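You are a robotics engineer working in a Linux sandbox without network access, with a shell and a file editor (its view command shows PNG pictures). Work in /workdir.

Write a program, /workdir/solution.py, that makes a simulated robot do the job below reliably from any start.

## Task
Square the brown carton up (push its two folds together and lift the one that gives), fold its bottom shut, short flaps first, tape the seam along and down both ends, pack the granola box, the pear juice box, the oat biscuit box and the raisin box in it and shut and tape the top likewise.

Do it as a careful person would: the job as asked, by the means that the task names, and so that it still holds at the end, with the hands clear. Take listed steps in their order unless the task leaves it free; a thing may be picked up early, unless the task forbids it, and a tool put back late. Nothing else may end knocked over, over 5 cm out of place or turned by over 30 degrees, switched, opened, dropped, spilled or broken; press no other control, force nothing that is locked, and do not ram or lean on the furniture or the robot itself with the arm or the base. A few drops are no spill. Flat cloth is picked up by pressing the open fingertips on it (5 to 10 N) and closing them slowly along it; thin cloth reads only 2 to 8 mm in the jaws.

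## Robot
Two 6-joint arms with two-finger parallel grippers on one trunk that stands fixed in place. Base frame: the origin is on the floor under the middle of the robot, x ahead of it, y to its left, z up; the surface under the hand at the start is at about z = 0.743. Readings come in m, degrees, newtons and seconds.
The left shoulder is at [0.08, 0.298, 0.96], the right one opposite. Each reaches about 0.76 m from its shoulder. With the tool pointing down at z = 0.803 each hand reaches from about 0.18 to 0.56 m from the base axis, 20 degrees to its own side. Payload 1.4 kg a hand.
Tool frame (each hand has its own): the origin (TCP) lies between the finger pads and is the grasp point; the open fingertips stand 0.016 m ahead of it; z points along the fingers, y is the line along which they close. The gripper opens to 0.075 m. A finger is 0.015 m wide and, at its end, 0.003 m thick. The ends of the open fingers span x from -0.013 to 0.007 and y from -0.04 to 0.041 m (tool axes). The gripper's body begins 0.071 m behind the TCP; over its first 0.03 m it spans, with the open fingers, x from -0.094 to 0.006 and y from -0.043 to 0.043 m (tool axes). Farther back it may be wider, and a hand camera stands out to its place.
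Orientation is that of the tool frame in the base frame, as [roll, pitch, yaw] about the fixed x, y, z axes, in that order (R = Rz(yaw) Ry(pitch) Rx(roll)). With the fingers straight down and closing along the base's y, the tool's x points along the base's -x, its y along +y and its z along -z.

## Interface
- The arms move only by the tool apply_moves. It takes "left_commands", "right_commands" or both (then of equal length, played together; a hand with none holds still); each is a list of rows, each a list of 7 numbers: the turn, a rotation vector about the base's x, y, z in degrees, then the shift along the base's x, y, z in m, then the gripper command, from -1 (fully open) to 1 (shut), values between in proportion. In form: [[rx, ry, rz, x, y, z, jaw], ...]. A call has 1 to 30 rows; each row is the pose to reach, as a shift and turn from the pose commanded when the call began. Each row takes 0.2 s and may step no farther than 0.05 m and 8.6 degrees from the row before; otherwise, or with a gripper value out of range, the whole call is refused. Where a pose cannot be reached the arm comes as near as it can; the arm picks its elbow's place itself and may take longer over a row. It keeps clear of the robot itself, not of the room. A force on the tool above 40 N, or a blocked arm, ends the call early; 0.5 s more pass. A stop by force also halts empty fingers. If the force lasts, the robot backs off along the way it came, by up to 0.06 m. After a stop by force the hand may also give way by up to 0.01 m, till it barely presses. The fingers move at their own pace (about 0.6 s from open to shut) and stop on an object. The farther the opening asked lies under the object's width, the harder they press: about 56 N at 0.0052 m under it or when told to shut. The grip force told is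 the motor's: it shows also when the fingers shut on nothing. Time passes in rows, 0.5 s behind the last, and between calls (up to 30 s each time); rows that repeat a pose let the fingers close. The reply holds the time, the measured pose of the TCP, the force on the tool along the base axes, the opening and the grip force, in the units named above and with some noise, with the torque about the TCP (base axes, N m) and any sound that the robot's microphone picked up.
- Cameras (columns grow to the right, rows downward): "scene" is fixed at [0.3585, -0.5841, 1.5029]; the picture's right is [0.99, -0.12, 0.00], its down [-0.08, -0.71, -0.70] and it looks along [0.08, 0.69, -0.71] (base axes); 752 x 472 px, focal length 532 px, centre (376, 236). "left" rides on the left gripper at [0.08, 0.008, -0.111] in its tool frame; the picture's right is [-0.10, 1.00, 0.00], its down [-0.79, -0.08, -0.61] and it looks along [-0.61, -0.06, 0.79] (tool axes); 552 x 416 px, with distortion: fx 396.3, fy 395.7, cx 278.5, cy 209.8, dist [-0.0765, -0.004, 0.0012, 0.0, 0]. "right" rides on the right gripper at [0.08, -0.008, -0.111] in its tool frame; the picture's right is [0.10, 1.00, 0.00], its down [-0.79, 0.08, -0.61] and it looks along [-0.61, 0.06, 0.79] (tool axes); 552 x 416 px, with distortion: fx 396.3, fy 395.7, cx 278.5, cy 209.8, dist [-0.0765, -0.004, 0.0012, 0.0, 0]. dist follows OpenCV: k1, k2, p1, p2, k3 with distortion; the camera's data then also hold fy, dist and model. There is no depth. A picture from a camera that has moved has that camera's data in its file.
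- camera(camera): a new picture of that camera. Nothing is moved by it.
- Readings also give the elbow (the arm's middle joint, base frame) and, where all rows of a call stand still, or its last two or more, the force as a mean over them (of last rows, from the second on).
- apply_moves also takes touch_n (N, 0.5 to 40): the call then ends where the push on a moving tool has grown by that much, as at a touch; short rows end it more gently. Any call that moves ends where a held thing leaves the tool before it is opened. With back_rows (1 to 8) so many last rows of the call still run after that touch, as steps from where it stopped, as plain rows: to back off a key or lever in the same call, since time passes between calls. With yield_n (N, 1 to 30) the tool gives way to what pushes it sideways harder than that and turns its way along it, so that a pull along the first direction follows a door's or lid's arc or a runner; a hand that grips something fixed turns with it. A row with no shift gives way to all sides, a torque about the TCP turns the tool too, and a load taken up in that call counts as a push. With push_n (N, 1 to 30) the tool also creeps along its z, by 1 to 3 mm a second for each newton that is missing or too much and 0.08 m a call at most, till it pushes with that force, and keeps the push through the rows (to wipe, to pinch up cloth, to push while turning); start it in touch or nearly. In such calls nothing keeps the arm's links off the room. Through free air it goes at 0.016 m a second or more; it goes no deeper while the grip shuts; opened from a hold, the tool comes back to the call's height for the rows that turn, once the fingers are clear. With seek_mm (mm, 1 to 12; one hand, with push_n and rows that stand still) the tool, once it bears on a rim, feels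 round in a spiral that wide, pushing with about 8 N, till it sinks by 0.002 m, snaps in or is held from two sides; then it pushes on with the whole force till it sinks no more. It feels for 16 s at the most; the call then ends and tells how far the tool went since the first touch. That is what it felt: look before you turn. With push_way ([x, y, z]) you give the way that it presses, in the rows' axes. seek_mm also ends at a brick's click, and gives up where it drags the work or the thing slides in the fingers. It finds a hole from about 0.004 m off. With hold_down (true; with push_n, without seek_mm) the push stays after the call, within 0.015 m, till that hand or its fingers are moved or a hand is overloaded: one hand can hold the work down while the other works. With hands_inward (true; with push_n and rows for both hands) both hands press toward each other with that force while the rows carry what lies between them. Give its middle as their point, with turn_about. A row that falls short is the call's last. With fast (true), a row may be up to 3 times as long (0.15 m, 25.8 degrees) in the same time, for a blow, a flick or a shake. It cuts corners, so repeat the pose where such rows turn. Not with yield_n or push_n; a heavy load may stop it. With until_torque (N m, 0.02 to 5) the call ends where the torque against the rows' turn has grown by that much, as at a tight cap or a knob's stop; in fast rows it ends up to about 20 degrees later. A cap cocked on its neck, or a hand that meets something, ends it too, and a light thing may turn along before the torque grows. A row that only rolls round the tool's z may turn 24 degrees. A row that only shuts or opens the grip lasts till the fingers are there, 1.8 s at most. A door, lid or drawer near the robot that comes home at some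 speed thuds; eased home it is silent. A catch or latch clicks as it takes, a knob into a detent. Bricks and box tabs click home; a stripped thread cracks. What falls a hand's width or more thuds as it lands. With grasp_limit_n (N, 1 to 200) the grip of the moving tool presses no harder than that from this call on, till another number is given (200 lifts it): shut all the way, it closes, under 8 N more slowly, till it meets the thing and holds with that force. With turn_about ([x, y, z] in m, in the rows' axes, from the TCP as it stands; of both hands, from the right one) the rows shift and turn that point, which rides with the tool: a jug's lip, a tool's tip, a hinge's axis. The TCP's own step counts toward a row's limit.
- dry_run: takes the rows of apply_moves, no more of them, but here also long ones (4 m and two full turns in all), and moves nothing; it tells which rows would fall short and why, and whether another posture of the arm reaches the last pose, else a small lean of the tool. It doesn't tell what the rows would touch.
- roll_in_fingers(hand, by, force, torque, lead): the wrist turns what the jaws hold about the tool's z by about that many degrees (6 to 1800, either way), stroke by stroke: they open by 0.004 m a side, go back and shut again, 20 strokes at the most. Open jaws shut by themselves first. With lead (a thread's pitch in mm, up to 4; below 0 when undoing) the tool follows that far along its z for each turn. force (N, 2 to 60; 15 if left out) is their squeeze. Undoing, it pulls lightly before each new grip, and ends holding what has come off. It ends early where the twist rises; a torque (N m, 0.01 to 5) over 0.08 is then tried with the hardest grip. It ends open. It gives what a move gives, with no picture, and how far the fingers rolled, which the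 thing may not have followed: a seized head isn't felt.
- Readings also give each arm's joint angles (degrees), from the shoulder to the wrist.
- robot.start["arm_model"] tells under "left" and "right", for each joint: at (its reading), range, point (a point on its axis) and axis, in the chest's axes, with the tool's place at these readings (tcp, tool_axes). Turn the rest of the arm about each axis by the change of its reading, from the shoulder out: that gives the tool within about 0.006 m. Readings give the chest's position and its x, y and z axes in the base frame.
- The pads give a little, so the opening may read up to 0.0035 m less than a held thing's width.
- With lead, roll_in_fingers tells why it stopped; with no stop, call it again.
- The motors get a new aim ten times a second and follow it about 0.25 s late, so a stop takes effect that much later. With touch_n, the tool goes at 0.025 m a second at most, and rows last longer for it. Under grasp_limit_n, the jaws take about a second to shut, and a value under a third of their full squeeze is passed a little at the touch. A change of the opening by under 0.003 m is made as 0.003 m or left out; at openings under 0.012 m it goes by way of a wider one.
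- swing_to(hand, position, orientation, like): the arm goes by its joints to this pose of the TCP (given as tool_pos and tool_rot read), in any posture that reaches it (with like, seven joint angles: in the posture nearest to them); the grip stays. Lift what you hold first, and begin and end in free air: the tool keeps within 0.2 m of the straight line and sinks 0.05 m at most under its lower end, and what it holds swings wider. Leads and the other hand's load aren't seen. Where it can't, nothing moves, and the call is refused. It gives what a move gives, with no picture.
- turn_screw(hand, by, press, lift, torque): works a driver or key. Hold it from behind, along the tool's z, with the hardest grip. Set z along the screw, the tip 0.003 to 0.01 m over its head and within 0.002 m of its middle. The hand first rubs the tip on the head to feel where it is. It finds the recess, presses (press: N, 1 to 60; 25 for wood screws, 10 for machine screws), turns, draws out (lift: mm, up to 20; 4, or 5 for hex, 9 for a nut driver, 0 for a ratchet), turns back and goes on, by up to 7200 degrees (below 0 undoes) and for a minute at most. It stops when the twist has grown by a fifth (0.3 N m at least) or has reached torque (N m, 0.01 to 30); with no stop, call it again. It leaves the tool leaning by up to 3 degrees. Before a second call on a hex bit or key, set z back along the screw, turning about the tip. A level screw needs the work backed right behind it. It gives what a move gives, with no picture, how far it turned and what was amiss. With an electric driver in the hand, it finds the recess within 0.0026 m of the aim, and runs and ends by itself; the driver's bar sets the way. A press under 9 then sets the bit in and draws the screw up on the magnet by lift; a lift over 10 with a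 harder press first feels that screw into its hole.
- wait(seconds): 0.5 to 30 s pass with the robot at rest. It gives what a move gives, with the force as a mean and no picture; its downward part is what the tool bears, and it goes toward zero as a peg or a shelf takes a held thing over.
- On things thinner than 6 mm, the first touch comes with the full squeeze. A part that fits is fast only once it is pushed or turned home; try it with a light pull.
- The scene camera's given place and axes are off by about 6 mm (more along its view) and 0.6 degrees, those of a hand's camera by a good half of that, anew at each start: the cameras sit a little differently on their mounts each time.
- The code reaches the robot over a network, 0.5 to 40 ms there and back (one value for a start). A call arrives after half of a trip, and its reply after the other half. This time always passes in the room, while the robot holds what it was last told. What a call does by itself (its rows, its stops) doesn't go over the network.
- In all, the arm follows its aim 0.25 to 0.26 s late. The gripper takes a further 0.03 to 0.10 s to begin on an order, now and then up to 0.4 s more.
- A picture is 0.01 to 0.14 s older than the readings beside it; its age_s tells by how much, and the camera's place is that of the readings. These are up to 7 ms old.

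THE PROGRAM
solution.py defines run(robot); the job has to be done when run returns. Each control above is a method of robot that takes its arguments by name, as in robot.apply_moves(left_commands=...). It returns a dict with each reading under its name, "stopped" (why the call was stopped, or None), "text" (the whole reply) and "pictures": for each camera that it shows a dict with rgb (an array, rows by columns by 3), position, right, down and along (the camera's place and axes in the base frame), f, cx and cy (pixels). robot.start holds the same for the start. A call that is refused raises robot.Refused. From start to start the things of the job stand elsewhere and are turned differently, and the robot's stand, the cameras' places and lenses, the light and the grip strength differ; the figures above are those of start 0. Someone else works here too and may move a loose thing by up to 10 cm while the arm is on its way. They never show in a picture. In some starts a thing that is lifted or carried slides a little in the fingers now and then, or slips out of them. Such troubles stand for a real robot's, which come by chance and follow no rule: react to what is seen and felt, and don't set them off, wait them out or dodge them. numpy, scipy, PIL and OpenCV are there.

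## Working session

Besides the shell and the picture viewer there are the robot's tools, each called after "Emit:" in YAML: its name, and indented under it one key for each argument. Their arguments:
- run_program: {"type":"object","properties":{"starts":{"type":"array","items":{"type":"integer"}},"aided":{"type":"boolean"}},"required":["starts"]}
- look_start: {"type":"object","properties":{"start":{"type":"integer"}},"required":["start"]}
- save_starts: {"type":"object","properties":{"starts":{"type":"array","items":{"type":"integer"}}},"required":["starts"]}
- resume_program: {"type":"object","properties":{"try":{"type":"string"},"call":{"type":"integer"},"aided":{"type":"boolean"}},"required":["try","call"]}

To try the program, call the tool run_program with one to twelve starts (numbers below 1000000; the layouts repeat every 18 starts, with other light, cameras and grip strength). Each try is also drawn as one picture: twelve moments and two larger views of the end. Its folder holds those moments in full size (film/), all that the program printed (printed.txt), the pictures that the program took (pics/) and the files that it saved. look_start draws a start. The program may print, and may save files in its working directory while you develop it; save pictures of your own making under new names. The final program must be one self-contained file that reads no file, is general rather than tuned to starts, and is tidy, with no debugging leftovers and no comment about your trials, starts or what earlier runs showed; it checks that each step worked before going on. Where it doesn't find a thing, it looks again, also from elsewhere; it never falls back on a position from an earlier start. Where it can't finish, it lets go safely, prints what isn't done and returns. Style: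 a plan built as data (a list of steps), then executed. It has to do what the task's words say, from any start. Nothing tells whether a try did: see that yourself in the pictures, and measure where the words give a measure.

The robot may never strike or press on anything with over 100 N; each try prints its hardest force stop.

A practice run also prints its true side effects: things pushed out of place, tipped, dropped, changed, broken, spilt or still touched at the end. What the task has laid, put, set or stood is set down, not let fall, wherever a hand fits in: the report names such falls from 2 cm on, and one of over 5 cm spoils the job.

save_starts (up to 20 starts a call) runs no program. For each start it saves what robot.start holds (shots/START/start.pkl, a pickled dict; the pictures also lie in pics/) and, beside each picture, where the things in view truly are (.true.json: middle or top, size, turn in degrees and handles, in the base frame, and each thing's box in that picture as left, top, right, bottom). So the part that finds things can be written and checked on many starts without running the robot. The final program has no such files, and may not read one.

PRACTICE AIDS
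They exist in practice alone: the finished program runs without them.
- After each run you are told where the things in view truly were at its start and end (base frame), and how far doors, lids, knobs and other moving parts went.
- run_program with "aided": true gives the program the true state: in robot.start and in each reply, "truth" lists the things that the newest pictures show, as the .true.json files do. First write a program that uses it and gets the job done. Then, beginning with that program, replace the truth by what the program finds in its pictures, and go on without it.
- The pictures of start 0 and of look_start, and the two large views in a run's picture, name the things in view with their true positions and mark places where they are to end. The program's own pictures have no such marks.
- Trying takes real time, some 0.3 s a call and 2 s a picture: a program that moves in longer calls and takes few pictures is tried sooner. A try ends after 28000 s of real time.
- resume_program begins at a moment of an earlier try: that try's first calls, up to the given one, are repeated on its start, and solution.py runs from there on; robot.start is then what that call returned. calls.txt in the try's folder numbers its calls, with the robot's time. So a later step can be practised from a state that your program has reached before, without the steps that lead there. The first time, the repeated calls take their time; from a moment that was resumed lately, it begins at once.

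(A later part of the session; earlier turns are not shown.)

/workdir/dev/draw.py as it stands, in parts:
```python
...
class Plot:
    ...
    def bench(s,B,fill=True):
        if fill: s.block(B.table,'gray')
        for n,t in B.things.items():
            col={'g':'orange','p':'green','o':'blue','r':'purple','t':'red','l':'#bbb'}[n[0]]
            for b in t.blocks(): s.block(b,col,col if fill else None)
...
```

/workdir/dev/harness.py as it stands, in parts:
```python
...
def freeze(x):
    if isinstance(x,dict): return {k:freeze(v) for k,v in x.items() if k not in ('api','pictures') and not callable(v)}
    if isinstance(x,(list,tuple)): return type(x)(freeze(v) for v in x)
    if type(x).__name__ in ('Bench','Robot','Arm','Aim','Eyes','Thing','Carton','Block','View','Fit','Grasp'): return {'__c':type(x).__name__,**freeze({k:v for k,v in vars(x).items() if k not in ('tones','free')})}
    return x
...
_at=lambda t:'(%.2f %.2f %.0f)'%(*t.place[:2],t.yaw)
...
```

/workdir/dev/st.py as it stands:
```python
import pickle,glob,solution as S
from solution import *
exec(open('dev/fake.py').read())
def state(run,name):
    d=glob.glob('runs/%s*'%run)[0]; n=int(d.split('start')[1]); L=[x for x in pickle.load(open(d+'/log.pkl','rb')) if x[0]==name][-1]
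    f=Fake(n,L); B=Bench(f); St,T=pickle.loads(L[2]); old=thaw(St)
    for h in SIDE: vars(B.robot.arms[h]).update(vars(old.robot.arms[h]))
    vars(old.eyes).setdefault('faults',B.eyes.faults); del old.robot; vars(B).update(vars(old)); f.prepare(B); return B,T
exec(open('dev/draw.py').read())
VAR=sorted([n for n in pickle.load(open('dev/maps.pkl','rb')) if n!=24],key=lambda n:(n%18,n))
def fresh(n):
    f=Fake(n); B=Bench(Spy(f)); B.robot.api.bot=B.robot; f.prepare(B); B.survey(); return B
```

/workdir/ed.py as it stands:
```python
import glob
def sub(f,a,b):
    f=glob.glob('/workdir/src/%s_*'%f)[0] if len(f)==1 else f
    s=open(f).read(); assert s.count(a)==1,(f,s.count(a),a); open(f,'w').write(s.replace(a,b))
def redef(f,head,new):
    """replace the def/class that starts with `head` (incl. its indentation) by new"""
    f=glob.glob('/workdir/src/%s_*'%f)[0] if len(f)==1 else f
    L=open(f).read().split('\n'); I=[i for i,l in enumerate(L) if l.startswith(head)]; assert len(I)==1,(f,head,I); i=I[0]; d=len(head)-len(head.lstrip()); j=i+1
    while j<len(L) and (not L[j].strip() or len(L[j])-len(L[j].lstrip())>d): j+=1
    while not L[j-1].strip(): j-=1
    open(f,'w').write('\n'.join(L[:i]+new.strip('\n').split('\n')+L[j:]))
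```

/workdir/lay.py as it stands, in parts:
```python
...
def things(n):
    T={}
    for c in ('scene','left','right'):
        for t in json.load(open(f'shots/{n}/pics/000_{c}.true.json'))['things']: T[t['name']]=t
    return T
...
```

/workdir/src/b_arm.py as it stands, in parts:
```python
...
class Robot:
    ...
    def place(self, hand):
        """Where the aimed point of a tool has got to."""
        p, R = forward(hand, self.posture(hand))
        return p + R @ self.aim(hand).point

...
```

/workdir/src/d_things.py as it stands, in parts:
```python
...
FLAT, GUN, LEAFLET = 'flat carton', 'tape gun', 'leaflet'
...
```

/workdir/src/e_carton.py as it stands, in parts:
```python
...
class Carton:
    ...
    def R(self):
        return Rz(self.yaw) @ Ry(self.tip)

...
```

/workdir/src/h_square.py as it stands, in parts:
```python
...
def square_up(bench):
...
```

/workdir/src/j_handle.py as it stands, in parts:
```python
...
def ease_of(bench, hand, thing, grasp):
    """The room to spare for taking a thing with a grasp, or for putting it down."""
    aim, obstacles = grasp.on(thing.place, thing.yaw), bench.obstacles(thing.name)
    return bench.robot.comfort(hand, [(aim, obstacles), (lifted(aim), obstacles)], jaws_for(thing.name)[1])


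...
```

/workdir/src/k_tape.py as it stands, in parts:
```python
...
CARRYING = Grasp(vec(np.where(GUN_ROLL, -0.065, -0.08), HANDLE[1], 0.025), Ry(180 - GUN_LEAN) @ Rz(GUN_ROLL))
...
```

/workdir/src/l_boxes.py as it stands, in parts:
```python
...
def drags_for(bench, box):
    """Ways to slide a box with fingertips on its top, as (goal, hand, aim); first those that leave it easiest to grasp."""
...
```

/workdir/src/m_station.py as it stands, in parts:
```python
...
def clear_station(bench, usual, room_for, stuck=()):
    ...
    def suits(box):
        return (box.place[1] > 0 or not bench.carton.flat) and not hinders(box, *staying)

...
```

```bash
cd /workdir && cat src/f_bench.py src/g_shift.py; cat /tmp/all.txt
```

```text
# ---------------------------------------------------------------- the bench: what is where

NOMINAL_TABLE = 0.74
CAMERAS = ('left', 'right', 'scene')
# The stops of a look round: where the left and the right arm point, and how far the wrists are bent down.
TOUR = [(50, 45, 85), (20, 15, 85), (-10, -20, 85), (-35, -55, 85), (-60, -85, 85), (15, -55, 62), (-20, -10, 62), (-42, 30, 85)]


class Bench:
    """The robot, its eyes and what they have found."""

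    def __init__(self, api):
        self.robot, self.eyes = Robot(api), Eyes()
        self.things, self.table, self.carton, self.gun_home = {}, None, None, None
        self.z = NOMINAL_TABLE
        self.last_seen = None                      # the carton as the latest pictures showed it
        self.held = {}                             # for a thing in the jaws: the hand and its grasp
        self.packed = {}                           # the boxes in the carton, in the carton's axes
        self.tape_begun = False                    # whether the strip being laid already sticks to the right end

    def imagined(self, *boxes):
        """A copy to try things out on, with no boxes on the table but those given."""
        bench = copy.copy(self)
        bench.robot = copy.copy(self.robot)
        bench.robot.arms = {hand: copy.copy(arm) for hand, arm in self.robot.arms.items()}
        bench.things = {thing.name: thing for thing in (*self.things.values(), *boxes)
                        if thing.name not in BOXES or any(thing is box for box in boxes)}
        return bench

    def loose_boxes(self):
        return sorted((self.things[name] for name in BOXES if name in self.things),
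                      key=lambda box: norm(box.place - ARM_BASE['left']))

    def from_edge(self, points):
        """How far inside the table's outline points lie."""
        return np.min(self.table.size[:2] / 2 - np.abs((points - self.table.centre) @ self.table.R)[..., :2], axis=-1)

    def free_round(self, carton, on_table=True):
        """How far a carton stays from the things on the table and from toppling off it."""
        feet = carton.place + turned(Rz(carton.yaw), direction(np.arange(0, 360, 90)) * vec(0.07, carton.half_extent()[1], 0))
        return min(self.from_edge(feet).min() + 0.01 if on_table else 1.0,
                   distance_to(self.surroundings()[1:], carton.outline() + 0.02 * UP).min())

    def surroundings(self, *without):
        """Blocks for the table and the things on it, apart from the carton."""
        top = Block(vec(0.5, 0, self.z - 0.25), np.eye(3), vec(3, 3, 0.5), touchable=True)
        return [top] + [block for name, thing in self.things.items() if name not in without for block in thing.blocks()]

    def obstacles(self, *without):
        carton = self.carton.blocks() if self.carton else []
        return self.surroundings(*without) + [replace(block, touchable=False) for block in carton]

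    def view(self, camera):
        robot = self.robot
        balls = [np.c_[arm.balls(arm.q)[:2]] for hand, arm in robot.arms.items() if hand != camera]
        hand = (inverse(camera, *robot.reading(camera))[0], robot.opening(camera)) if camera in SIDE else ()
        view = View(camera, robot.picture(camera), np.vstack(balls), *hand)
        view.tones -= self.eyes.white[camera]
        self.eyes.adjust(view)
        return view

    def lookout(self, hand, target, aside=0.0):
        """A pose high above the table from which a hand's camera sees the target past its fingers."""
        azimuth = heading(target - ARM_BASE[hand]) + aside
        arm = self.robot.arms[hand]
        aims = arm.aim_at(really(hand, vec(azimuth, -15, np.arange(72, 114, 3), 85, 0, 0), arm.offsets))
        sight = unit(target - aims.p - aims.R @ CAMERA)
        return aims[np.argmax(np.sum(sight * (aims.R @ vec(-0.48, 0, 0.88)), axis=-1))]

    def resting(self, hand):
        return self.lookout(hand, vec(0.3, 0.65 * SIDE[hand], self.z))

    def tour(self, obstacles):
        """Pictures of the whole table, each time from slightly different places."""
        robot, views, aside = self.robot, [], self.robot.random.uniform(-5, 5)
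        for stop, (*azimuths, wrist) in enumerate(TOUR):
            robot.travel(obstacles, 0.0, **{hand: robot.arms[hand].aim_at(vec(azimuth + aside, -8, 103, wrist, 0, 0))
                                            for hand, azimuth in zip(SIDE, azimuths)})
            views += [self.view(camera) for camera in (SIDE if stop % 4 else CAMERAS)]
        return views

    def survey(self):
        """Look the whole table over, and learn how the cameras and the hands are off."""
        self.eyes = Eyes()
        things, self.table = self.eyes.survey(self.tour(self.obstacles()), self.z)
        missing = [name for name in (FLAT, GUN, *BOXES) if name not in things]
        if missing:
            raise Failed(f'not found: {", ".join(missing)}')
        flat = things.pop(FLAT)
        self.things, self.z, self.gun_home = things, flat.place[2], things[GUN]
        self.carton = self.last_seen = Carton(flat.place, wrap(flat.yaw + 90))
        for hand, arm in self.robot.arms.items():
            arm.offsets = self.eyes.faults[hand][6:]
            arm.start_from(arm.command.p, arm.command.R)

    def fit_carton(self, views, guess, doubt):
        if not guess.flat:
            return guess.fitted(views, doubt, self.eyes.doubt(views))
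        (flat,), fit = self.eyes.fit_things(views, [Thing(FLAT, guess.place, guess.yaw - 90)], doubt[:2])
        return replace(guess, place=flat.place, yaw=flat.yaw + 90), fit

    def glance(self, doubt, guesses=None, flaps=()):
        """Find the carton in pictures taken from where the hands are; the flaps named may stand at any angle."""
        def best(attempts, credit=1.0):
            for attempt in attempts:
                carton, fit = self.fit_carton(views, *attempt)
                results.append((credit * fit.evidence * fit.support, carton, fit))
            return max(results, key=lambda result: result[0])[1:]

        views, results = [self.view(camera) for camera in CAMERAS], []
        guesses = (guesses or [self.carton]) + ([] if self.last_seen.tip == self.carton.tip else [self.last_seen])
        carton, fit = best((guess, doubt) for guess in guesses)
        for guess in {guess.tip: guess for guess in guesses[::-1]}.values():
            if fit.support < (0.62 if carton.flat else 0.5):
                carton, fit = best((replace(guess, place=guess.place + vec(x, y, 0), yaw=guess.yaw + turn), (0.025, 10, *doubt[2:]))
                                   for x, y, turn in itertools.product((-0.07, 0, 0.07), (-0.07, 0, 0.07), (-20, 0, 20)))
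        for name in flaps:
            carton, fit = best([(carton.folded(**{name: angle}), (0.004, 1, 1, 5)) for angle in np.arange(-15.0, 91, 15)], 0.96)
        if fit.support < 0.38:
            raise Failed('the carton does not look as expected')
        self.carton = self.last_seen = replace(carton, place=carton.place * LEVEL + self.z * UP)
        for view, error in zip(views, fit.errors):
            view.correct(error)
        return views, fit

    def look(self, doubt=(0.02, 6, 2, 6), guesses=None, flaps=()):
        """Draw both hands back and find the carton."""
        self.robot.travel(self.obstacles(), FULL_OPENING, **{hand: self.lookout(hand, self.carton.centre) for hand in SIDE})
        return self.glance(doubt, guesses, flaps)

    def spot(self, name, views):
        """Whether a thing is found in some pictures."""
        known = self.things[name]
        for view in views:
            view.ignore(self.carton.panels()[:0 if self.carton.flat else None])
        thing = self.eyes.locate(views, name, self.z, known)
        if thing:
            self.things[name] = Thing(name, thing.place * LEVEL + self.z * UP,
                                      known.yaw + wrap(thing.yaw - known.yaw, 360 if name == GUN else 180))
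        print('   spot', thing is not None, errs_of(self, name))
        return thing is not None

    def search(self, name):
        """Look for a thing all over the table."""
        if not self.spot(name, self.tour(self.obstacles(name))):
            raise Failed(f'the {name} is not found')


# ---------------------------------------------------------------- moving the carton between two fingertips

ENOUGH = 0.02       # room to spare beyond which one posture is as good as another
HOLDABLE = 0.005    # the least room with which the fingertips hold the carton well


def slips(aims):
    """Which fingertips would meet the card with their narrow side, which does not grip."""
    return np.abs(aims.R[..., 0] @ unit(aims.force)) > 0.2


def side_of(carton, bearing):
    """Where a fingertip meets the side of the carton that faces a bearing, and which way it pushes."""
    height = 0.0 if carton.flat else carton.centre[2] - carton.place[2] + 0.02 * abs(cos(carton.tip))
    half = (carton if carton.flat else replace(carton, skew=0.0)).half_extent()
    return carton.place + Rz(carton.yaw) @ (direction(bearing) * half) + height * UP, -direction(carton.yaw + bearing)


def two_tip_hold(bench, path, bearing):
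    """The best way for both hands to hold the carton along a path, the left one on the side facing a bearing."""
    robot, stages, least = bench.robot, [{} for _ in path], 1.0
    swivel, dip, roll, share = combinations(range(-90, 91, 15), (25, 40, 55, 70, 85), (0, 180), (0, 0.5, 1))
    for hand, facing in (('left', bearing), ('right', bearing + 180)):
        tests = []
        for carton, stage in zip(path, stages):
            spot, inward = side_of(carton, facing)
            R = slant(path[0].yaw + facing + 180 + swivel + share * (carton.yaw - path[0].yaw), dip)
            other = robot.arms['left'].joints(stage['left'])[0] if stage else None
            tests.append((Aim(spot, R @ Rz(heading(inward @ R) + 90 + roll), inward), bench.surroundings() + carton.blocks(), other))
        ends = [(aims.shifted(0.03 * (UP - aims.force)), *rest) for aims, *rest in (tests[0], tests[-1])]
        spare = robot.comfort(hand, tests + ends, 0.0)
        # A tip that leans into its push rises as the wrist gives, and would slip over a flat carton.
        awkward = np.abs(cos(swivel) * sin(2 * dip)) / 100 if path[0].flat else np.abs(dip - 45) / 30000
        best = np.argmax(np.minimum(spare, ENOUGH) - awkward - np.abs(swivel) / 30000)
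        least = min(least, spare[best])
        for stage, (aims, *_) in zip(stages, tests):
            stage[hand] = aims[best]
    return least, stages


def miss_between(carton, goal):
    return norm((carton.place - goal.place) * LEVEL) + 0.003 * abs(carton.yaw - goal.yaw)


def plan_shift(bench, goal):
    """The path that brings the carton nearest to the goal in one hold, and the hands' aims along it."""
    start, things = bench.carton, bench.surroundings()[1:]
    spots = [replace(goal, place=goal.place + vec(x, y, 0)) for x, y in ((0, 0), (-0.06, 0), (-0.1, 0.06))]
    paths = [[start.toward(spot, shift * min(1, k * haste), turn * k ** haste) for k in np.linspace(0, 1, 5)]
             for spot in spots for shift, turn, haste in zip(*combinations((1, 0.5), (1, 0.65, 0.35, 0), (1, 2)))]
    options = []
    for path in sorted(paths, key=lambda path: miss_between(path[-1], goal)):
        gaps = [distance_to(things, carton.outline() + 0.01 * UP).min() for carton in path]
        if (min(gaps) < min(0.008, gaps[0] - 0.003) or bench.table.distance(path[-1].place - 0.1 * UP) > -0.07
                or miss_between(path[-1], goal) > 0.9 * miss_between(start, goal)):
            continue
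        for bearing in (90, 0, 180) if start.flat or start.tip != -90 else (90,):
            options.append((*two_tip_hold(bench, path, bearing), path))
            if options[-1][0] > HOLDABLE:
                return options[-1][1:]
    if not options or max(option[0] for option in options) < 0:
        raise Failed('there is no way to slide the carton')
    return max(options, key=lambda option: option[0])[1:]


def each(stage, change):
    return {hand: change(aim) for hand, aim in stage.items()}


def land_on_table(bench, stage):
    """Bring shut fingertips down on the table; gives how far above their aims they come to rest."""
    robot = bench.robot
    robot.travel(bench.obstacles(), 0.0, **each(stage, lambda aim: aim.shifted(0.07 * UP)))
    robot.move(step=0.012, rest=0, **each(stage, lambda aim: aim.shifted(0.035 * UP)))
    robot.move(step=0.004, rest=2, **each(stage, lambda aim: aim.shifted(-0.008 * UP)))
    return {hand: (robot.place(hand) - aim.p) * UP for hand, aim in stage.items()}


def shift_carton(bench, goal):
    """Slide and turn the carton on the table, as far toward the goal as one hold allows."""
    robot, carton = bench.robot, bench.carton
    stages, path = plan_shift(bench, replace(carton, place=goal.place, yaw=goal.yaw))
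    beside = each(stages[0], lambda aim: aim.shifted(-0.028 * aim.force))
    if carton.flat:
        rise = land_on_table(bench, beside)
        stages = [{hand: aim.shifted(rise[hand], aim.force) for hand, aim in stage.items()} for stage in stages]
    else:
        robot.travel(bench.obstacles(), 0.0, **beside)
    squeeze, press = (7, 3 * UP) if carton.flat else (3.5 + 2.5 * carton.based + len(bench.packed), ZERO)
    held = [each(stage, lambda aim: replace(aim, force=squeeze * aim.force - press)) for stage in stages]
    robot.follow([each(held[0], lambda aim: replace(aim, force=share * aim.force)) for share in np.linspace(0, 1, 8)], step=0.005)
    off, inward = {hand: robot.place(hand) - held[0][hand].p for hand in SIDE}, stages[0]['left'].force
    shoved = sum(off.values()) / 2 @ inward * inward
    ends = {hand: held[-1][hand].p + Rz(path[-1].yaw - carton.yaw) @ (off[hand] - shoved) for hand in SIDE}
    bench.carton = path[-1]
    robot.follow(held[1:], step=0.014)
    for _ in range(3):
        lag = {hand: (ends[hand] - robot.place(hand)) * LEVEL for hand in SIDE}
        print('      lag', *[(v * 1000).round() for v in lag.values()])
        if not 0.004 < max(map(norm, lag.values())) < 0.07:
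            break
        robot.move(step=0.008, **{hand: robot.aim(hand).shifted(lag[hand], robot.aim(hand).force) for hand in SIDE})
    robot.move(step=0.012, **each(stages[-1], lambda aim: aim.shifted(-0.03 * aim.force)))
    robot.move(rest=0, **each(stages[-1], lambda aim: aim.shifted(0.03 * (UP - aim.force))))
    bench.look()
  0 end 945.9 cpu 23 shifts 7 picks 9 drags 0 | 
  1 end 961.2 cpu 30 shifts 7 picks 10 drags 0 | 
```

```bash
cd /workdir && cat dev/all.py; cat mk.py; cat dev/harness.py
```

```text
# python3 dev/all.py [variants] : whole plan on the Fake
import sys,os,io,contextlib,re,multiprocessing as mp
os.environ['V']='100000'; os.environ['OMP_NUM_THREADS']=os.environ['OPENBLAS_NUM_THREADS']='1'
exec(open('dev/st.py').read())
if os.environ.get("OFF"): Fake.offsets=eval(os.environ["OFF"])
def one(n):
    f=io.StringIO()
    with contextlib.redirect_stdout(f): S.run(Fake(n))
    o=f.getvalue(); open('/tmp/fake%d.txt'%n,'w').write(o); L=o.split('\n')
    bad=[l[:110] for l in L if l and not l.startswith((' ','==','{'))]
    return '%3d %s shifts %d picks %d drags %d | %s'%(n,L[-3][8:],o.count('> plan_shift'),o.count('> pick_up'),o.count('> drag'),' ; '.join(dict.fromkeys(bad)))
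with mp.Pool(2) as p:
    for r in p.imap(one,list(map(int,sys.argv[1:])) or VAR): print(r,flush=True)
import sys,pickle,glob,json,zlib,os,numpy as np
# [UNTIL=mark] mk.py exp START | mk.py exp runNo[_startN] markName  -> solution.py (experiment) + offline reach check; prints the call to resume from
s=''.join(open(f).read() for f in sorted(glob.glob('src/[a-y]_*.py')))+open('dev/harness.py').read()+''.join(open('dev/%s.py'%e).read() for e in sys.argv[1].split(','))
L=None
if len(sys.argv)>3:
    d=glob.glob('runs/%s*'%sys.argv[2])[0]; n=int(d.split('start')[1])
    L=[x for x in pickle.load(open(d+'/log.pkl','rb')) if x[0]==sys.argv[3]][-1]
    c=[l.split() for l in open(d+'/calls.txt') if l[0].isdigit()]
    print(d,[x[0] for x in c if abs(float(x[1])-L[1])<0.11 and x[3]!='camera'])
    s+='\nSTATE=%r\n'%((os.environ.get('AS',L[0]),zlib.compress(L[2])),)
else: n=int(sys.argv[2])
if os.environ.get('UNTIL'): s+='\nUNTIL=%r\n'%os.environ['UNTIL']
open('solution.py','w').write(s)
if os.environ.get('NOFAKE'): sys.exit()
import solution as S
exec(open('dev/fake.py').read())
S.run(Fake(n,L))

# ---- experiment harness
import os as _os, pickle as _pk, io as _io, contextlib as _cl, traceback as _tb, time as _time, zlib as _zl
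np.set_printoptions(precision=3, suppress=True, linewidth=170)
def freeze(x):
    if isinstance(x,dict): return {k:freeze(v) for k,v in x.items() if k not in ('api','pictures') and not callable(v)}
    if isinstance(x,(list,tuple)): return type(x)(freeze(v) for v in x)
    if type(x).__name__ in ('Bench','Robot','Arm','Aim','Eyes','Thing','Carton','Block','View','Fit','Grasp'): return {'__c':type(x).__name__,**freeze({k:v for k,v in vars(x).items() if k not in ('tones','free')})}
    return x
def thaw(x):
    if isinstance(x,(list,tuple)): return type(x)(thaw(v) for v in x)
    if not isinstance(x,dict): return x
    d={k:thaw(v) for k,v in x.items() if k!='__c'}
    if '__c' not in x: return d
    o=object.__new__(globals()[x['__c']]); vars(o).update(d); return o
class Spy:
    """logs calls, keeps truth"""
    def __init__(s,api):
        s.api=api; s.Refused=api.Refused; s.start=api.start; s.T={}; s.fresh={}; s.now={}; s.log=[]; s.bot=None; s.verbose=False; s.pics=[]; s.looks=[]; s.fake=type(api).__name__=='Fake'
        if 'left_tool_pos' not in s.start: s.start=api.wait(seconds=0.5)
        s.note(s.start); s.t=s.start['time_s']
    def note(s,r):
        s.fresh={x['name']:x for x in r.get('truth') or []}; s.T.update(s.fresh)
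    def camera(s,**k):
        r=s.api.camera(**k); s.note(r); s.now.update(s.fresh); s.pics.append([k['camera'],s.t,dict(s.fresh)]); return r
    def __getattr__(s,n):
        def f(**k):
            r=getattr(s.api,n)(**k); s.t=r.get('time_s',s.t); s.now={}
            ex=[l for l in r['text'].split('\n') if not l.startswith(('left_','right_','chest','time_s','left joints','right joints','stops so far'))]
            if ex and 'heard: rip' not in ex[0]: print('   !! %.1f'%s.t,n,ex)
            if n=='apply_moves' and s.verbose and not s.fake:
                for h in SIDE:
                    if h+'_commands' in k:
                        a=s.bot.arms[h]; s.bot.reply=r; p=s.bot.place(h)
                        print('  t=%.1f'%s.t,h[0],p,'err',((p-a.aim.p)*1000).round(),'F',np.round(r[h+'_wrist_force']),'op',r[h+'_opening'])
            return r
        return f
def mark(B,name):
    a=B.robot.api; a.log.append((name,a.t,_pk.dumps((freeze(B),a.T)))); print('== mark',name,a.t,'cpu %.0f'%(_time.process_time()-_T0))
def truth_of(T,c):
    """true centre (xy), yaw, skew near the believed carton c"""
    g=lambda n:T.get('brown carton'+n); P=lambda n:vec(*g(n)['centre']); o={}
    for a,b in (('',' back wall'),(' left wall',' right wall')):
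        if g(a) and g(b): o['p']=(P(a)+P(b))/2
    for n in (' left wall',' right wall'):
        if g(n) and 'now' in g(n): o['wall']=g(n)['now']
    if g(' back wall') and 'wall' not in o: o['wall']=180-g(' back wall')['now']
    for n in (' front top flap',' back top flap',' front bottom flap',' back bottom flap'):
        if g(n) and 'axis' in g(n): o['yaw']=c.yaw+wrap(heading(vec(*g(n)['axis']))-90-c.yaw,180)
    if 'p' not in o and 'yaw' in o:
        for n in (' left wall',' right wall'):
            if g(n): d=direction(o['yaw']+90); o['p']=P(n)-d*np.sign((P(n)-c.centre)@d)*0.12
    return o
def flaps_of(T): return ' '.join('%s=%g'%(''.join(w[0] for w in n.split()[2:4]),round(t['now'])) for n,t in sorted(T.items()) if 'now' in t and abs(t['now'])>1.5 and 'flap' in n)
def report(B,fit=None):
    a=B.robot.api; c=B.carton; o=truth_of(a.now,c)
    print('   %s#%d t=%.0f'%('see' if fit else 'peek',len(a.pics),a.t),*((c.place[:2],'yaw %.0f skew %.0f'%(c.yaw,c.skew),' '.join('%s%.0f'%(k[0],v) for k,v in c.flaps.items()),'sup %.2f/%d'%(fit.support,fit.evidence)) if fit else ()),
          '| err',((c.centre-o['p'])*1000).round() if 'p' in o else '?','%.0f'%(c.yaw-o['yaw']) if 'yaw' in o else '?','wall',o.get('wall'),flaps_of(a.now))
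def peek(B,*cams):
    if B.robot.api.fake: return
    for c in cams or ('scene',): B.view(c)
    report(B)
_view=Bench.view
def _v(B,camera):
    v=_view(B,camera); a=B.robot.api; a.pics[-1].append(dict(op=B.robot.opening(camera) if camera in SIDE else 0,balls=v.balls,white=B.eyes.white[camera].copy(),error=v.error_from(B.eyes.faults[camera]),faults=B.eyes.faults[camera],read=v.read,carton=freeze(B.carton),things=freeze(B.things))); return v
Bench.view=_v
_glance=Bench.glance
def _g(B,*a,**k):
    api=B.robot.api
    if api.fake: return [],Fit(0,np.zeros((3,6)),1,100)
    api.looks.append((len(api.pics),freeze((B.carton,a,k)))); fit=None
    try: views,fit=_glance(B,*a,**k)
    finally: report(B,fit)
    return views,fit
Bench.glance=_g
def errs_of(B,only=None):
    T=B.robot.api.T; o=[]
    for n,t in B.things.items():
        if only and n!=only: continue
        x=T.get({GUN:'red tape gun'}.get(n,n))
        if x: o.append('%s %.0f,%.0f,%.0f'%(n[:4],*(t.place-vec(*x['centre']))[:2]*1000,wrap(t.yaw-x['yaw'],180 if 'box' in n else 360)))
    return ' | '.join(o)+''.join(' | z %.0f'%((B.z-x['foot_top_z'][0])*1000) for n,x in T.items() if 'pear' in n)
def run(api):
    global _T0; _T0=_time.process_time()
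    spy=Spy(api); B=Bench(spy); f=_io.StringIO(); done=None
    if 'STATE' in globals():
        done,blob=STATE; S,T=_pk.loads(_zl.decompress(blob)); spy.T={**T,**spy.T}; old=thaw(S)
        for h in SIDE: vars(B.robot.arms[h]).update(vars(old.robot.arms[h]))
        vars(old).setdefault('last_seen',old.carton); del old.robot; vars(old).pop('stations',0); vars(B).update(vars(old))
    spy.bot=B.robot; globals()['_B']=B
    if spy.fake: api.prepare(B)
    with _cl.redirect_stdout(f):
        try: main(B,done)
        except Exception: print(''.join([l[:170]+'\n' for l in _tb.format_exc().splitlines() if l.strip(' ~^')][-7:]))
        mark(B,'end')
    if spy.fake: print(f.getvalue()[-int(_os.environ.get('V',1500)):] if 'V' in _os.environ or 'Error' in f.getvalue() or 'Failed' in f.getvalue() else 'kinematics ok, cpu %.0f'%(_time.process_time()-_T0)); return
    open('out.txt','w').write(f.getvalue()); _pk.dump(spy.log,open('log.pkl','wb')); _pk.dump((spy.pics,spy.looks),open('pics.pkl','wb'))
NAMES='survey square stand shorts longs tape flip pack1 pack2 pack3 pack4 shorts2 longs2 tape2 home clear'.split()
def main(B,done):
    for n,step in list(zip(NAMES,PLAN))[NAMES.index(done)+1 if done in NAMES else 0:]:
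        if not carry_out(B,*step): print('GAVE UP (Failed) at',n); break
        mark(B,n)
        if n=='survey': print(errs_of(B),*[a.offsets.round(1) for a in B.robot.arms.values()]); report(B)
        if n==globals().get('UNTIL'): break

def roller_report(r,m,miss):
    B=r.bench; a=B.robot.api
    if a.fake: return
    if m[2]%90==0: B.view('left'); B.view('scene')
    R=B.carton.R; o=truth_of(a.now,B.carton); mm=lambda v:(v@R*1000).round().astype(int); g=a.now.get('red tape gun'); p,Rr=forward('right',B.robot.posture('right'))
    print('   roll',m,'miss',mm(miss),'felt',mm(r.felt),'trim',mm(r.trim),'moved',mm(o['p']-B.carton.centre) if 'p' in o else '','%.0f'%(o.get('yaw',np.nan)-B.carton.yaw),
          'gun',mm(vec(*g['centre'])-p-Rr@TAPING.in_tool(vec(0,0,.029))) if g else '',' '.join(x for x in flaps_of(a.now).split() if x[-3:]!='=90'),B.robot.heard[getattr(r,'n',0):].replace('heard:','')); r.n=len(B.robot.heard)
def felt(r,h):
    a=r.arms[h]; q=inverse(h,*r.reading(h))[0]; lag=inverse(h,a.command.p,a.command.R)[0]-q
    J=np.array([lean_for(h,q,e,a.aim.point) for e in np.eye(3)]).T
    return np.linalg.lstsq(J/friction(q)[:,None],lag/friction(q),rcond=None)[0]
def tips(B,*x):
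    c=B.carton; o=truth_of(B.robot.api.now,c); p0=o.get('p',c.centre); r=B.robot
    if not r.api.fake: print('      ',np.round(x,1),' | '.join('%s at %s miss %s F %s'%(h[0],(((r.place(h)-p0)@c.R-UP*HEIGHT/2)*1000).round(),((r.place(h)-r.aim(h).p)@c.R*1000).round(),(felt(r,h)@c.R).round(1)) for h in SIDE))

def folds_report(what):
    B=_B; r=B.robot; c=B.carton
    if r.api.fake: return
    B.view('scene'); B.view('left'); T=r.api.now; R=Rz(c.yaw); f=T.get('brown carton'); o=truth_of(T,c)
    print('    ',what,'#%d'%len(r.api.pics),' | '.join('%s %s F %s'%(h[0],((r.place(h)-c.place)@R*1000).round(),(felt(r,h)@R).round()) for h in SIDE),'span %.0f'%(1000*norm(r.place('left')-r.place('right'))),
          'true',((o['p']-c.place)@R*1000).round() if 'p' in o else '?','%.0f'%(o.get('yaw',np.nan)-c.yaw),o.get('wall'))
def packed_report(B):
    T=B.robot.api.now
    print('     packed:',*['%s %s yaw %.0f tilt %s |'%(n[:4],((vec(*T[n]['centre'])-B.carton.centre)@B.carton.R*1000).round(),wrap(T[n]['yaw']-B.carton.yaw-90,180),T[n].get('tilt')) for n in B.packed if n in T])

def traced(name,say,after=False):
    f=globals()[name]
    def g(*a,**k):
        if not after: print('  >',name,say(*a))
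        r=f(*a,**k)
        if after: print('  >',name,say(r,*a))
        return r
    globals()[name]=g
_at=lambda t:'(%.2f %.2f %.0f)'%(*t.place[:2],t.yaw)
_gr=lambda g:'off %.3f dip %.0f'%(g.p[0],np.degrees(np.arcsin(-g.R[2,2])))
traced('choose_station',lambda r,B,u,f,s,*_:'%s -> %s spare %.3f %s'%(_at(B.carton),_at(r[0]),f(B.imagined(),r[0]),s or ''),True)
traced('plan_shift',lambda r,B,g:'%s -> %s'%(_at(B.carton),_at(r[1][-1])),True)
traced('drag',lambda B,b,h,a,*r:'%s %s -> %s %s z %s nx %.2f'%(b.name,_at(B.things[b.name]),_at(b),h,a.R[:,2].round(2),a.R[2,0]))
traced('pick_up',lambda B,h,n,g:'%s %s %s'%(n,_at(B.things[n]),_gr(g)))
traced('pinch_flap',lambda B,h,b,p:'%s at %s z %s x %s'%(h,((p.p-B.carton.centre)@B.carton.R*1000).round(),(p.R[:,2]@B.carton.R).round(2),(p.R[:,0]@B.carton.R).round(2)))
traced('put_down',lambda B,h,g,t:_at(t))
_recover=recover
def recover(B):
    a=B.robot.api; k=sum(n.startswith('fail') for n,*_ in a.log)+1
    mark(B,'fail%d'%k); _recover(B); mark(B,'rec%d'%k)
```

```bash
cd /workdir && python3 - <<'E'
exec(open('ed.py').read())
sub('k','''    for _ in range(3):
        if ease_of(bench, 'right', bench.things[GUN], CARRYING)''','''    for _ in range(5):
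        if ease_of(bench, 'right', bench.things[GUN], CARRYING)''')
E
UNTIL=pack4 V=2500 python3 mk.py p 093_start21 pack3; cat /tmp/all.txt
```

```text
runs/093_start21 ['496']
  > choose_station (0.40 -0.03 -39) -> (0.40 -0.03 -39) spare 0.015 
pack a box: no box can be grasped
== mark fail1 778.1 cpu 2
== mark rec1 785.4 cpu 2
  > choose_station (0.40 -0.03 -39) -> (0.40 -0.03 -39) spare 0.015 
pack a box: no box can be grasped
== mark fail2 785.4 cpu 3
== mark rec2 792.7 cpu 4
  > choose_station (0.40 -0.03 -39) -> (0.40 -0.03 -39) spare 0.015 
pack a box: no box can be grasped
== mark fail3 792.7 cpu 5
== mark rec3 800.0 cpu 5
  > choose_station (0.40 -0.03 -39) -> (0.40 -0.03 -39) spare 0.015 
pack a box: no box can be grasped
== mark fail4 800.0 cpu 7
== mark rec4 807.3 cpu 7
  > choose_station (0.40 -0.03 -39) -> (0.40 -0.03 -39) spare 0.015 
pack a box: no box can be grasped
== mark fail5 807.3 cpu 9
== mark rec5 814.6 cpu 9
  > choose_station (0.40 -0.03 -39) -> (0.40 -0.03 -39) spare 0.015 
pack a box: no box can be grasped
== mark fail6 814.6 cpu 11
== mark rec6 821.9 cpu 11
  > choose_station (0.40 -0.03 -39) -> (0.40 -0.03 -39) spare 0.015 
pack a box: no box can be grasped
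== mark fail7 821.9 cpu 12
== mark rec7 829.2 cpu 13
  > choose_station (0.40 -0.03 -39) -> (0.40 -0.03 -39) spare 0.015 
pack a box: no box can be grasped
== mark fail8 829.2 cpu 14
== mark rec8 836.5 cpu 14
GAVE UP (Failed) at pack4
== mark end 836.5 cpu 14

  0 end 945.9 cpu 23 shifts 7 picks 9 drags 0 | 
  1 end 961.2 cpu 30 shifts 7 picks 10 drags 0 | 
 19 end 959.8 cpu 29 shifts 6 picks 10 drags 0 | 
  2 end 1008.0 cpu 27 shifts 5 picks 12 drags 1 | 
```

```bash
cd /workdir && cat dev/st.py; cat > /tmp/t1.py <<'E'
exec(open('dev/st.py').read())
for run in ('093_start21','093_start23'):
  for m in ('survey','pack3'):
    B,T=state(run,m)
    print(run,m,S._at(B.carton),[(n[:4],S._at(t)) for n,t in B.things.items()])
    box=B.things['oat biscuit box']
    d=S.drags_for(B,box); print(len(d),[(S._at(g),h,a.R[:,2].round(2)) for g,h,a in d[:3]])
E
python3 /tmp/t1.py
```

```text
import pickle,glob,solution as S
from solution import *
exec(open('dev/fake.py').read())
def state(run,name):
    d=glob.glob('runs/%s*'%run)[0]; n=int(d.split('start')[1]); L=[x for x in pickle.load(open(d+'/log.pkl','rb')) if x[0]==name][-1]
    f=Fake(n,L); B=Bench(f); St,T=pickle.loads(L[2]); old=thaw(St)
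    for h in SIDE: vars(B.robot.arms[h]).update(vars(old.robot.arms[h]))
    vars(old.eyes).setdefault('faults',B.eyes.faults); del old.robot; vars(B).update(vars(old)); f.prepare(B); return B,T
exec(open('dev/draw.py').read())
VAR=sorted([n for n in pickle.load(open('dev/maps.pkl','rb')) if n!=24],key=lambda n:(n%18,n))
def fresh(n):
    f=Fake(n); B=Bench(Spy(f)); B.robot.api.bot=B.robot; f.prepare(B); B.survey(); return B
093_start21 survey (0.47 -0.27 -10) [('gran', '(0.44 0.09 -9)'), ('pear', '(0.50 0.22 76)'), ('oat ', '(0.67 0.00 -11)'), ('rais', '(0.56 -0.00 85)'), ('tape', '(0.43 -0.63 361)'), ('leaf', '(0.84 -0.34 -100)')]
61 [('(0.64 0.16 -11)', 'left', array([ 0.58, -0.28, -0.77])), ('(0.63 0.20 -11)', 'left', array([ 0.58, -0.28, -0.77])), ('(0.62 0.25 -11)', 'left', array([ 0.58, -0.28, -0.77]))]
093_start21 pack3 (0.40 -0.03 -39) [('oat ', '(0.67 0.00 -11)'), ('tape', '(0.39 -0.52 21)'), ('leaf', '(0.84 -0.34 -100)')]
0 []
093_start23 survey (0.45 -0.34 -11) [('gran', '(0.46 -0.07 81)'), ('pear', '(0.52 0.08 101)'), ('oat ', '(0.69 -0.05 71)'), ('rais', '(0.61 0.09 104)'), ('tape', '(0.40 -0.69 362)'), ('leaf', '(0.82 -0.42 -99)')]
73 [('(0.57 -0.05 71)', 'right', array([ 0.6 ,  0.24, -0.77])), ('(0.57 -0.05 71)', 'left', array([ 0.76, -0.12, -0.64])), ('(0.61 -0.02 71)', 'right', array([ 0.6 ,  0.24, -0.77]))]
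093_start23 pack3 (0.40 -0.02 -39) [('oat ', '(0.69 -0.01 65)'), ('tape', '(0.40 -0.52 20)'), ('leaf', '(0.82 -0.42 -99)')]
20 [('(0.63 -0.06 65)', 'right', array([ 0.46,  0.45, -0.77])), ('(0.61 -0.15 65)', 'right', array([ 0.46,  0.45, -0.77])), ('(0.63 -0.11 65)', 'right', array([ 0.46,  0.45, -0.77]))]
```

```bash
cd /workdir && cat /tmp/all.txt; pkill -f dev/all.py; python3 - <<'E'
exec(open('ed.py').read())
sub('m','(box.place[1] > 0 or not','(box.place[1] > 0.1 or not')
E
UNTIL=square V=2500 python3 mk.py p 093_start21 survey; UNTIL=square V=2500 python3 mk.py p 093_start23 survey
```

```text
  0 end 945.9 cpu 23 shifts 7 picks 9 drags 0 | 
  1 end 961.2 cpu 30 shifts 7 picks 10 drags 0 | 
 19 end 959.8 cpu 29 shifts 6 picks 10 drags 0 | 
  2 end 1008.0 cpu 27 shifts 5 picks 12 drags 1 | 
runs/093_start21 ['24']
  > choose_station (0.47 -0.27 -10) -> (0.42 -0.20 0) spare 0.025 
  > pick_up oat biscuit box (0.67 0.00 -11) off -0.015 dip 45
  > put_down (0.42 0.27 55)
  > pick_up granola box (0.44 0.09 -9) off 0.000 dip 65
  > put_down (0.62 0.25 -5)
  > drag raisin box (0.56 -0.00 85) -> (0.54 0.03 85) left z [ 0.43 -0.26 -0.87] nx -0.00
  > pick_up raisin box (0.54 0.03 265) off -0.015 dip 60
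  > put_down (0.60 0.15 -16)
  > plan_shift (0.47 -0.27 -10) -> (0.42 -0.20 0)
      lag [-0.  0. -0.] [ 0. -0.  0.]
== mark square 178.1 cpu 6
== mark end 178.1 cpu 6
Still running in the background as job /tmp/bash_jobs.1000/f1e8aceea47c (pid 18530).
```

```bash
cd /workdir && ps aux | grep python | head
```

```text
agent    18557  0.0  0.0   4320  2624 ?        S    10:28   0:00 grep python
```

```bash
cd /workdir && kill -INT 18538; sleep 2; tail -40 /tmp/bash_jobs.1000/f1e8aceea47c/stderr | grep -v '^ *[~^]*$' | cut -c1-150; grep -c . /tmp/bash_jobs.1000/f1e8aceea47c/stderr; head -60 /tmp/bash_jobs.1000/f1e8aceea47c/stderr | grep -E 'File|repeated' | cut -c1-120
```

```text
    r=f(*a,**k)
  File "/workdir/solution.py", line 2235, in choose_station
    return choose_station(bench, usual, room_for, stuck, 0.5)
  File "/workdir/solution.py", line 2623, in g
    r=f(*a,**k)
  File "/workdir/solution.py", line 2231, in choose_station
    cost += sum(math.inf if box.name in stuck else 0.07 for box in filter(test, bench.loose_boxes()))
  File "/workdir/solution.py", line 2231, in <genexpr>
    cost += sum(math.inf if box.name in stuck else 0.07 for box in filter(test, bench.loose_boxes()))
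  File "/workdir/solution.py", line 2217, in hinders
    or room_for(bench.imagined(box, *others), station) < min(0.8 * spare, 0.012))
  File "/workdir/solution.py", line 1451, in room_to_square
    return spare if spare < 0 else min(spare, max(room_to_stand(bench, tube), 0.002))
  File "/workdir/solution.py", line 1511, in room_to_stand
    return plan_raising(bench, lying)[0]
  File "/workdir/solution.py", line 1502, in plan_raising
    spare = min(bench.free_round(standing), bench.free_round(replace(lying.toward(standing, 0.4, 0.4), tip=lying.tip)) + 0.005,
  File "/workdir/solution.py", line 1148, in free_round
    distance_to(self.surroundings()[1:], carton.outline() + 0.02 * UP).min())
  File "/workdir/solution.py", line 1092, in outline
    x, y = combinations(np.linspace(-1, 1, 7), np.linspace(-1, 1, 11))
  File "/workdir/solution.py", line 100, in combinations
    return [axis.ravel().astype(float) for axis in np.meshgrid(*choices)]
    output = np.broadcast_arrays(*output, subok=True)
    result = [array if array.shape == shape
              else _broadcast_to(array, shape, subok=subok, readonly=False)
KeyboardInterrupt
67
  File "/workdir/mk.py", line 17, in <module>
  File "/workdir/solution.py", line 2581, in run
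  File "/workdir/solution.py", line 2589, in main
  File "/workdir/solution.py", line 2475, in carry_out
  File "/workdir/solution.py", line 2466, in works
  File "/workdir/solution.py", line 1456, in square_up
  File "/workdir/solution.py", line 2259, in bring_carton
  File "/workdir/solution.py", line 2252, in clear_station
  File "/workdir/solution.py", line 2249, in clear_station
  File "/workdir/solution.py", line 2623, in g
  File "/workdir/solution.py", line 2235, in choose_station
  File "/workdir/solution.py", line 2623, in g
  File "/workdir/solution.py", line 2231, in choose_station
  File "/workdir/solution.py", line 2231, in <genexpr>
  File "/workdir/solution.py", line 2217, in hinders
  File "/workdir/solution.py", line 1451, in room_to_square
  File "/workdir/solution.py", line 1511, in room_to_stand
  File "/workdir/solution.py", line 1502, in plan_raising
  File "/workdir/solution.py", line 1148, in free_round
  File "/workdir/solution.py", line 1092, in outline
  File "/workdir/solution.py", line 100, in combinations
```

```bash
cd /workdir && grep -E '^  >|mark|^[a-z]' runs/093_start23/out.txt | head -30; cat > /tmp/t1.py <<'E'
exec(open('dev/st.py').read())
import time
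B,T=state('093_start23','survey')
_cs=S.clear_station
def cs(b,u,r,stuck=()):
    print('clear',stuck,[(n[:4],S._at(t)) for n,t in b.things.items()])
    if stuck:
        pickle.dump(S.freeze(b),open('/tmp/b23.pkl','wb')); raise SystemExit
    return _cs(b,u,r,stuck)
S.clear_station=cs
S.square_up(B)
E
timeout 300 python3 /tmp/t1.py; sed -n '/^def room_to_square/,$p' src/h_square.py
```

```text
== mark survey 20.6 cpu 11
gran -2,3,0 | pear -1,2,1 | oat  -3,3,-0 | rais -2,2,1 | tape 1,2,3 | z -2 [-0.2 -0.   0.2  0.4 -0.2  1.4] [ 0.6  0.4  0.6  3.2  2.1 -4.2]
  > choose_station (0.45 -0.34 -11) -> (0.42 -0.20 0) spare 0.027 
  > drag oat biscuit box (0.69 -0.05 71) -> (0.68 0.03 71) right z [ 0.71  0.28 -0.64] nx -0.63
  > drag oat biscuit box (0.69 -0.05 71) -> (0.68 0.03 71) right z [ 0.71  0.28 -0.64] nx -0.63
  > drag oat biscuit box (0.69 -0.05 71) -> (0.68 0.03 71) right z [ 0.71  0.28 -0.64] nx -0.63
square the carton up: the arms have stopped: stopped in row 8 (right hand): the force on the tool passed its limit at 40 N (the readings are from after the stop); the commanded pose is now the measured one
== mark fail1 80.0 cpu 20
== mark rec1 92.0 cpu 20
  > choose_station (0.45 -0.34 -11) -> (0.42 -0.20 0) spare 0.027 
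  > drag oat biscuit box (0.69 -0.05 71) -> (0.68 0.03 71) right z [ 0.71  0.28 -0.64] nx -0.63
square the carton up: the arms have stopped: stopped in row 8 (right hand): the force on the tool passed its limit at 40 N (the readings are from after the stop); the commanded pose is now the measured one
== mark fail2 113.4 cpu 27
== mark rec2 125.2 cpu 27
  > choose_station (0.45 -0.34 -11) -> (0.42 -0.20 0) spare 0.027 
  > drag oat biscuit box (0.70 -0.05 71) -> (0.68 0.03 71) right z [ 0.71  0.28 -0.64] nx -0.63
  > drag oat biscuit box (0.70 -0.05 70) -> (0.68 0.03 70) right z [ 0.71  0.28 -0.64] nx -0.26
  > drag oat biscuit box (0.70 -0.03 69) -> (0.68 0.05 69) right z [ 0.7   0.3  -0.64] nx -0.26
  > drag oat biscuit box (0.69 -0.02 68) -> (0.68 0.06 68) left z [ 0.68 -0.34 -0.64] nx -0.26
  > pick_up pear juice box (0.52 0.08 281) off 0.000 dip 80
  > put_down (0.42 0.23 -11)
  > pick_up granola box (0.46 -0.07 261) off 0.000 dip 65
  > put_down (0.55 0.21 -10)
  > plan_shift (0.45 -0.34 -11) -> (0.42 -0.20 0)
== mark square 324.0 cpu 41
  > choose_station (0.41 -0.03 2) -> (0.41 -0.03 2) spare 0.021 
  > pinch_flap right at [ 87.  60. 114.] z [-0.19  0.5  -0.84] x [-0.11 -0.87 -0.49]
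== mark stand 349.2 cpu 42
  > choose_station (0.41 -0.06 4) -> (0.40 -0.10 0) spare 0.021 
  > plan_shift (0.41 -0.06 4) -> (0.40 -0.10 -4)
clear () [('gran', '(0.46 -0.07 81)'), ('pear', '(0.52 0.08 101)'), ('oat ', '(0.69 -0.05 71)'), ('rais', '(0.61 0.09 104)'), ('tape', '(0.40 -0.69 362)'), ('leaf', '(0.82 -0.42 -99)')]
  > choose_station (0.45 -0.34 -11) -> (0.42 -0.20 0) spare 0.027 
  > pick_up raisin box (0.61 0.09 284) off 0.000 dip 45
  > put_down (0.45 0.23 -10)
  > drag oat biscuit box (0.69 -0.05 71) -> (0.65 0.15 71) left z [ 0.72 -0.4  -0.57] nx -0.00
  > pick_up pear juice box (0.52 0.08 281) off 0.000 dip 80
  > put_down (0.55 0.21 -10)
clear ('granola box',) [('gran', '(0.46 -0.07 81)'), ('pear', '(0.55 0.21 -10)'), ('oat ', '(0.65 0.15 71)'), ('rais', '(0.45 0.23 -10)'), ('tape', '(0.40 -0.69 362)'), ('leaf', '(0.82 -0.42 -99)')]
def room_to_square(bench, carton):
    flat, leftward = flattened(carton), carton.R[:, 1]
    tube = replace(flat.moved(0.15 * leftward), skew=0.0)
    stages = [at_folds(flat, 0, gap=RUN_UP), *(at_folds(flat, wall) for wall in (0, 50, 100, 140))]
    spare = min(*(bench.robot.comfort(hand, [(stage[hand].shifted(-0.01 * UP), bench.surroundings()[1:]) for stage in stages], 0.0)[0]
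                  for hand in SIDE), bench.free_round(flat.moved(0.09 * leftward), on_table=False), bench.free_round(tube))
    return spare if spare < 0 else min(spare, max(room_to_stand(bench, tube), 0.002))


def square_up(bench):
    if bench.carton.flat:
        bring_carton(bench, (0.45, -0.2, 0), room_to_square)
    if bench.carton.skew < -OUT_OF_SQUARE:
        flat = flattened(bench.carton)
        raise_walls(bench, flat)
        set_creases(bench, flat)
        bench.look((0.02, 6, 6, 2), [replace(bench.carton, skew=skew) for skew in (0.0, -15.0)] + [flat])
    if bench.carton.skew < -OUT_OF_SQUARE:
        raise Failed('the carton springs back')


def pinch_flap(bench, hand, before, pinch):
    robot = bench.robot
    robot.travel(bench.obstacles(), 0.05, **{OTHER[hand]: bench.resting(OTHER[hand]), hand: before})
    robot.settle(hand)
    robot.move(step=0.015, **{hand: pinch})
    robot.grip(**{hand: 0.0})
    if not 0.001 < robot.opening(hand) < 0.01:
        robot.grip(**{hand: 0.05})
        raise Failed('the flap is not between the fingers')


def on_far_flap(carton, hand, pitch, out=0.0):
    """A hand's aim for pinching the far long flap; its fingers are pitched as if the carton were."""
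    side = SIDE[hand]
    return Aim(carton.at(WIDTH / 2, -0.06 * side, HEIGHT / 2 + FLAP - 0.022 + out),
               Rz(carton.yaw) @ Ry(pitch) @ Rx(30 * side) @ Rz(90 * side), point=ZERO)


def raising(hand, lying, standing):
    """A hand's aims for standing the carton up: before the pinch, along the arc, down, and after it."""
    start, end, z = on_far_flap(lying, hand, 103), on_far_flap(standing, hand, 169), lying.place[2]
    aims = [on_far_flap(lying, hand, 110, 0.05).shifted(0.008 * UP)]
    for k in np.linspace(0, 1, 9):
        p = (start.p + (end.p - 0.027 * standing.R[:, 0] - start.p) * k * k) * LEVEL
        aims.append(replace(start.toward(end, k), p=p + (z + (end.p[2] - z) * sin(70 * k) + (start.p[2] - z) * cos(70 * k)) * UP))
    return aims + [end.shifted(-0.007 * standing.R[:, 0]),
                   on_far_flap(standing, hand, 160).shifted(standing.R @ vec(-0.027, 0.05 * SIDE[hand], 0.06))]


def plan_raising(bench, lying):
    """The room to spare, the hand that stands the carton up, and where: as near as may be to where it is folded."""
    nearest, best = replace(lying.moved(-0.03 * direction(lying.yaw)), tip=0.0), (-1.0, None, None)
    for share, (hand, x, y) in itertools.product((1, 0.5, 0), (('right', 0.41, -0.07), ('left', 0.38, 0.01))):
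        standing = nearest.toward(replace(nearest, place=vec(x, y, bench.z), yaw=0.0), share, share)
        other = bench.robot.arms[OTHER[hand]].solve(bench.resting(OTHER[hand]))
        stages = [(aim, bench.surroundings(), other) for aim in raising(hand, lying, standing)[::2]]
        spare = min(bench.free_round(standing), bench.free_round(replace(lying.toward(standing, 0.4, 0.4), tip=lying.tip)) + 0.005,
                    bench.robot.comfort(hand, stages, 0.05)[0])
        best = max(best, (spare, hand, standing), key=lambda option: option[0])
        if spare > 0.016:
            break
    return best


def room_to_stand(bench, lying):
    return plan_raising(bench, lying)[0]


def stand_up(bench):
    """Lift the lying carton by its upper flap until it stands with that end up."""
    robot = bench.robot
    if bench.carton.tip:
        bring_carton(bench, (bench.carton.place[0], -0.07, 0), room_to_stand)
        _, hand, standing = plan_raising(bench, bench.carton)
        before, pinch, *arc, down, after = raising(hand, bench.carton, standing)
        pinch_flap(bench, hand, before, pinch)
        robot.relax(hand)
        bench.carton = standing
        robot.move(turn=5, step=0.02, rest=0, **{hand: arc})
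        robot.move(step=0.008, rest=2, **{hand: down})
        robot.grip(**{hand: 0.05})
        robot.move(**{hand: after})
        bench.look()
    if bench.carton.tip:
        raise Failed('the carton still lies on its side')
```

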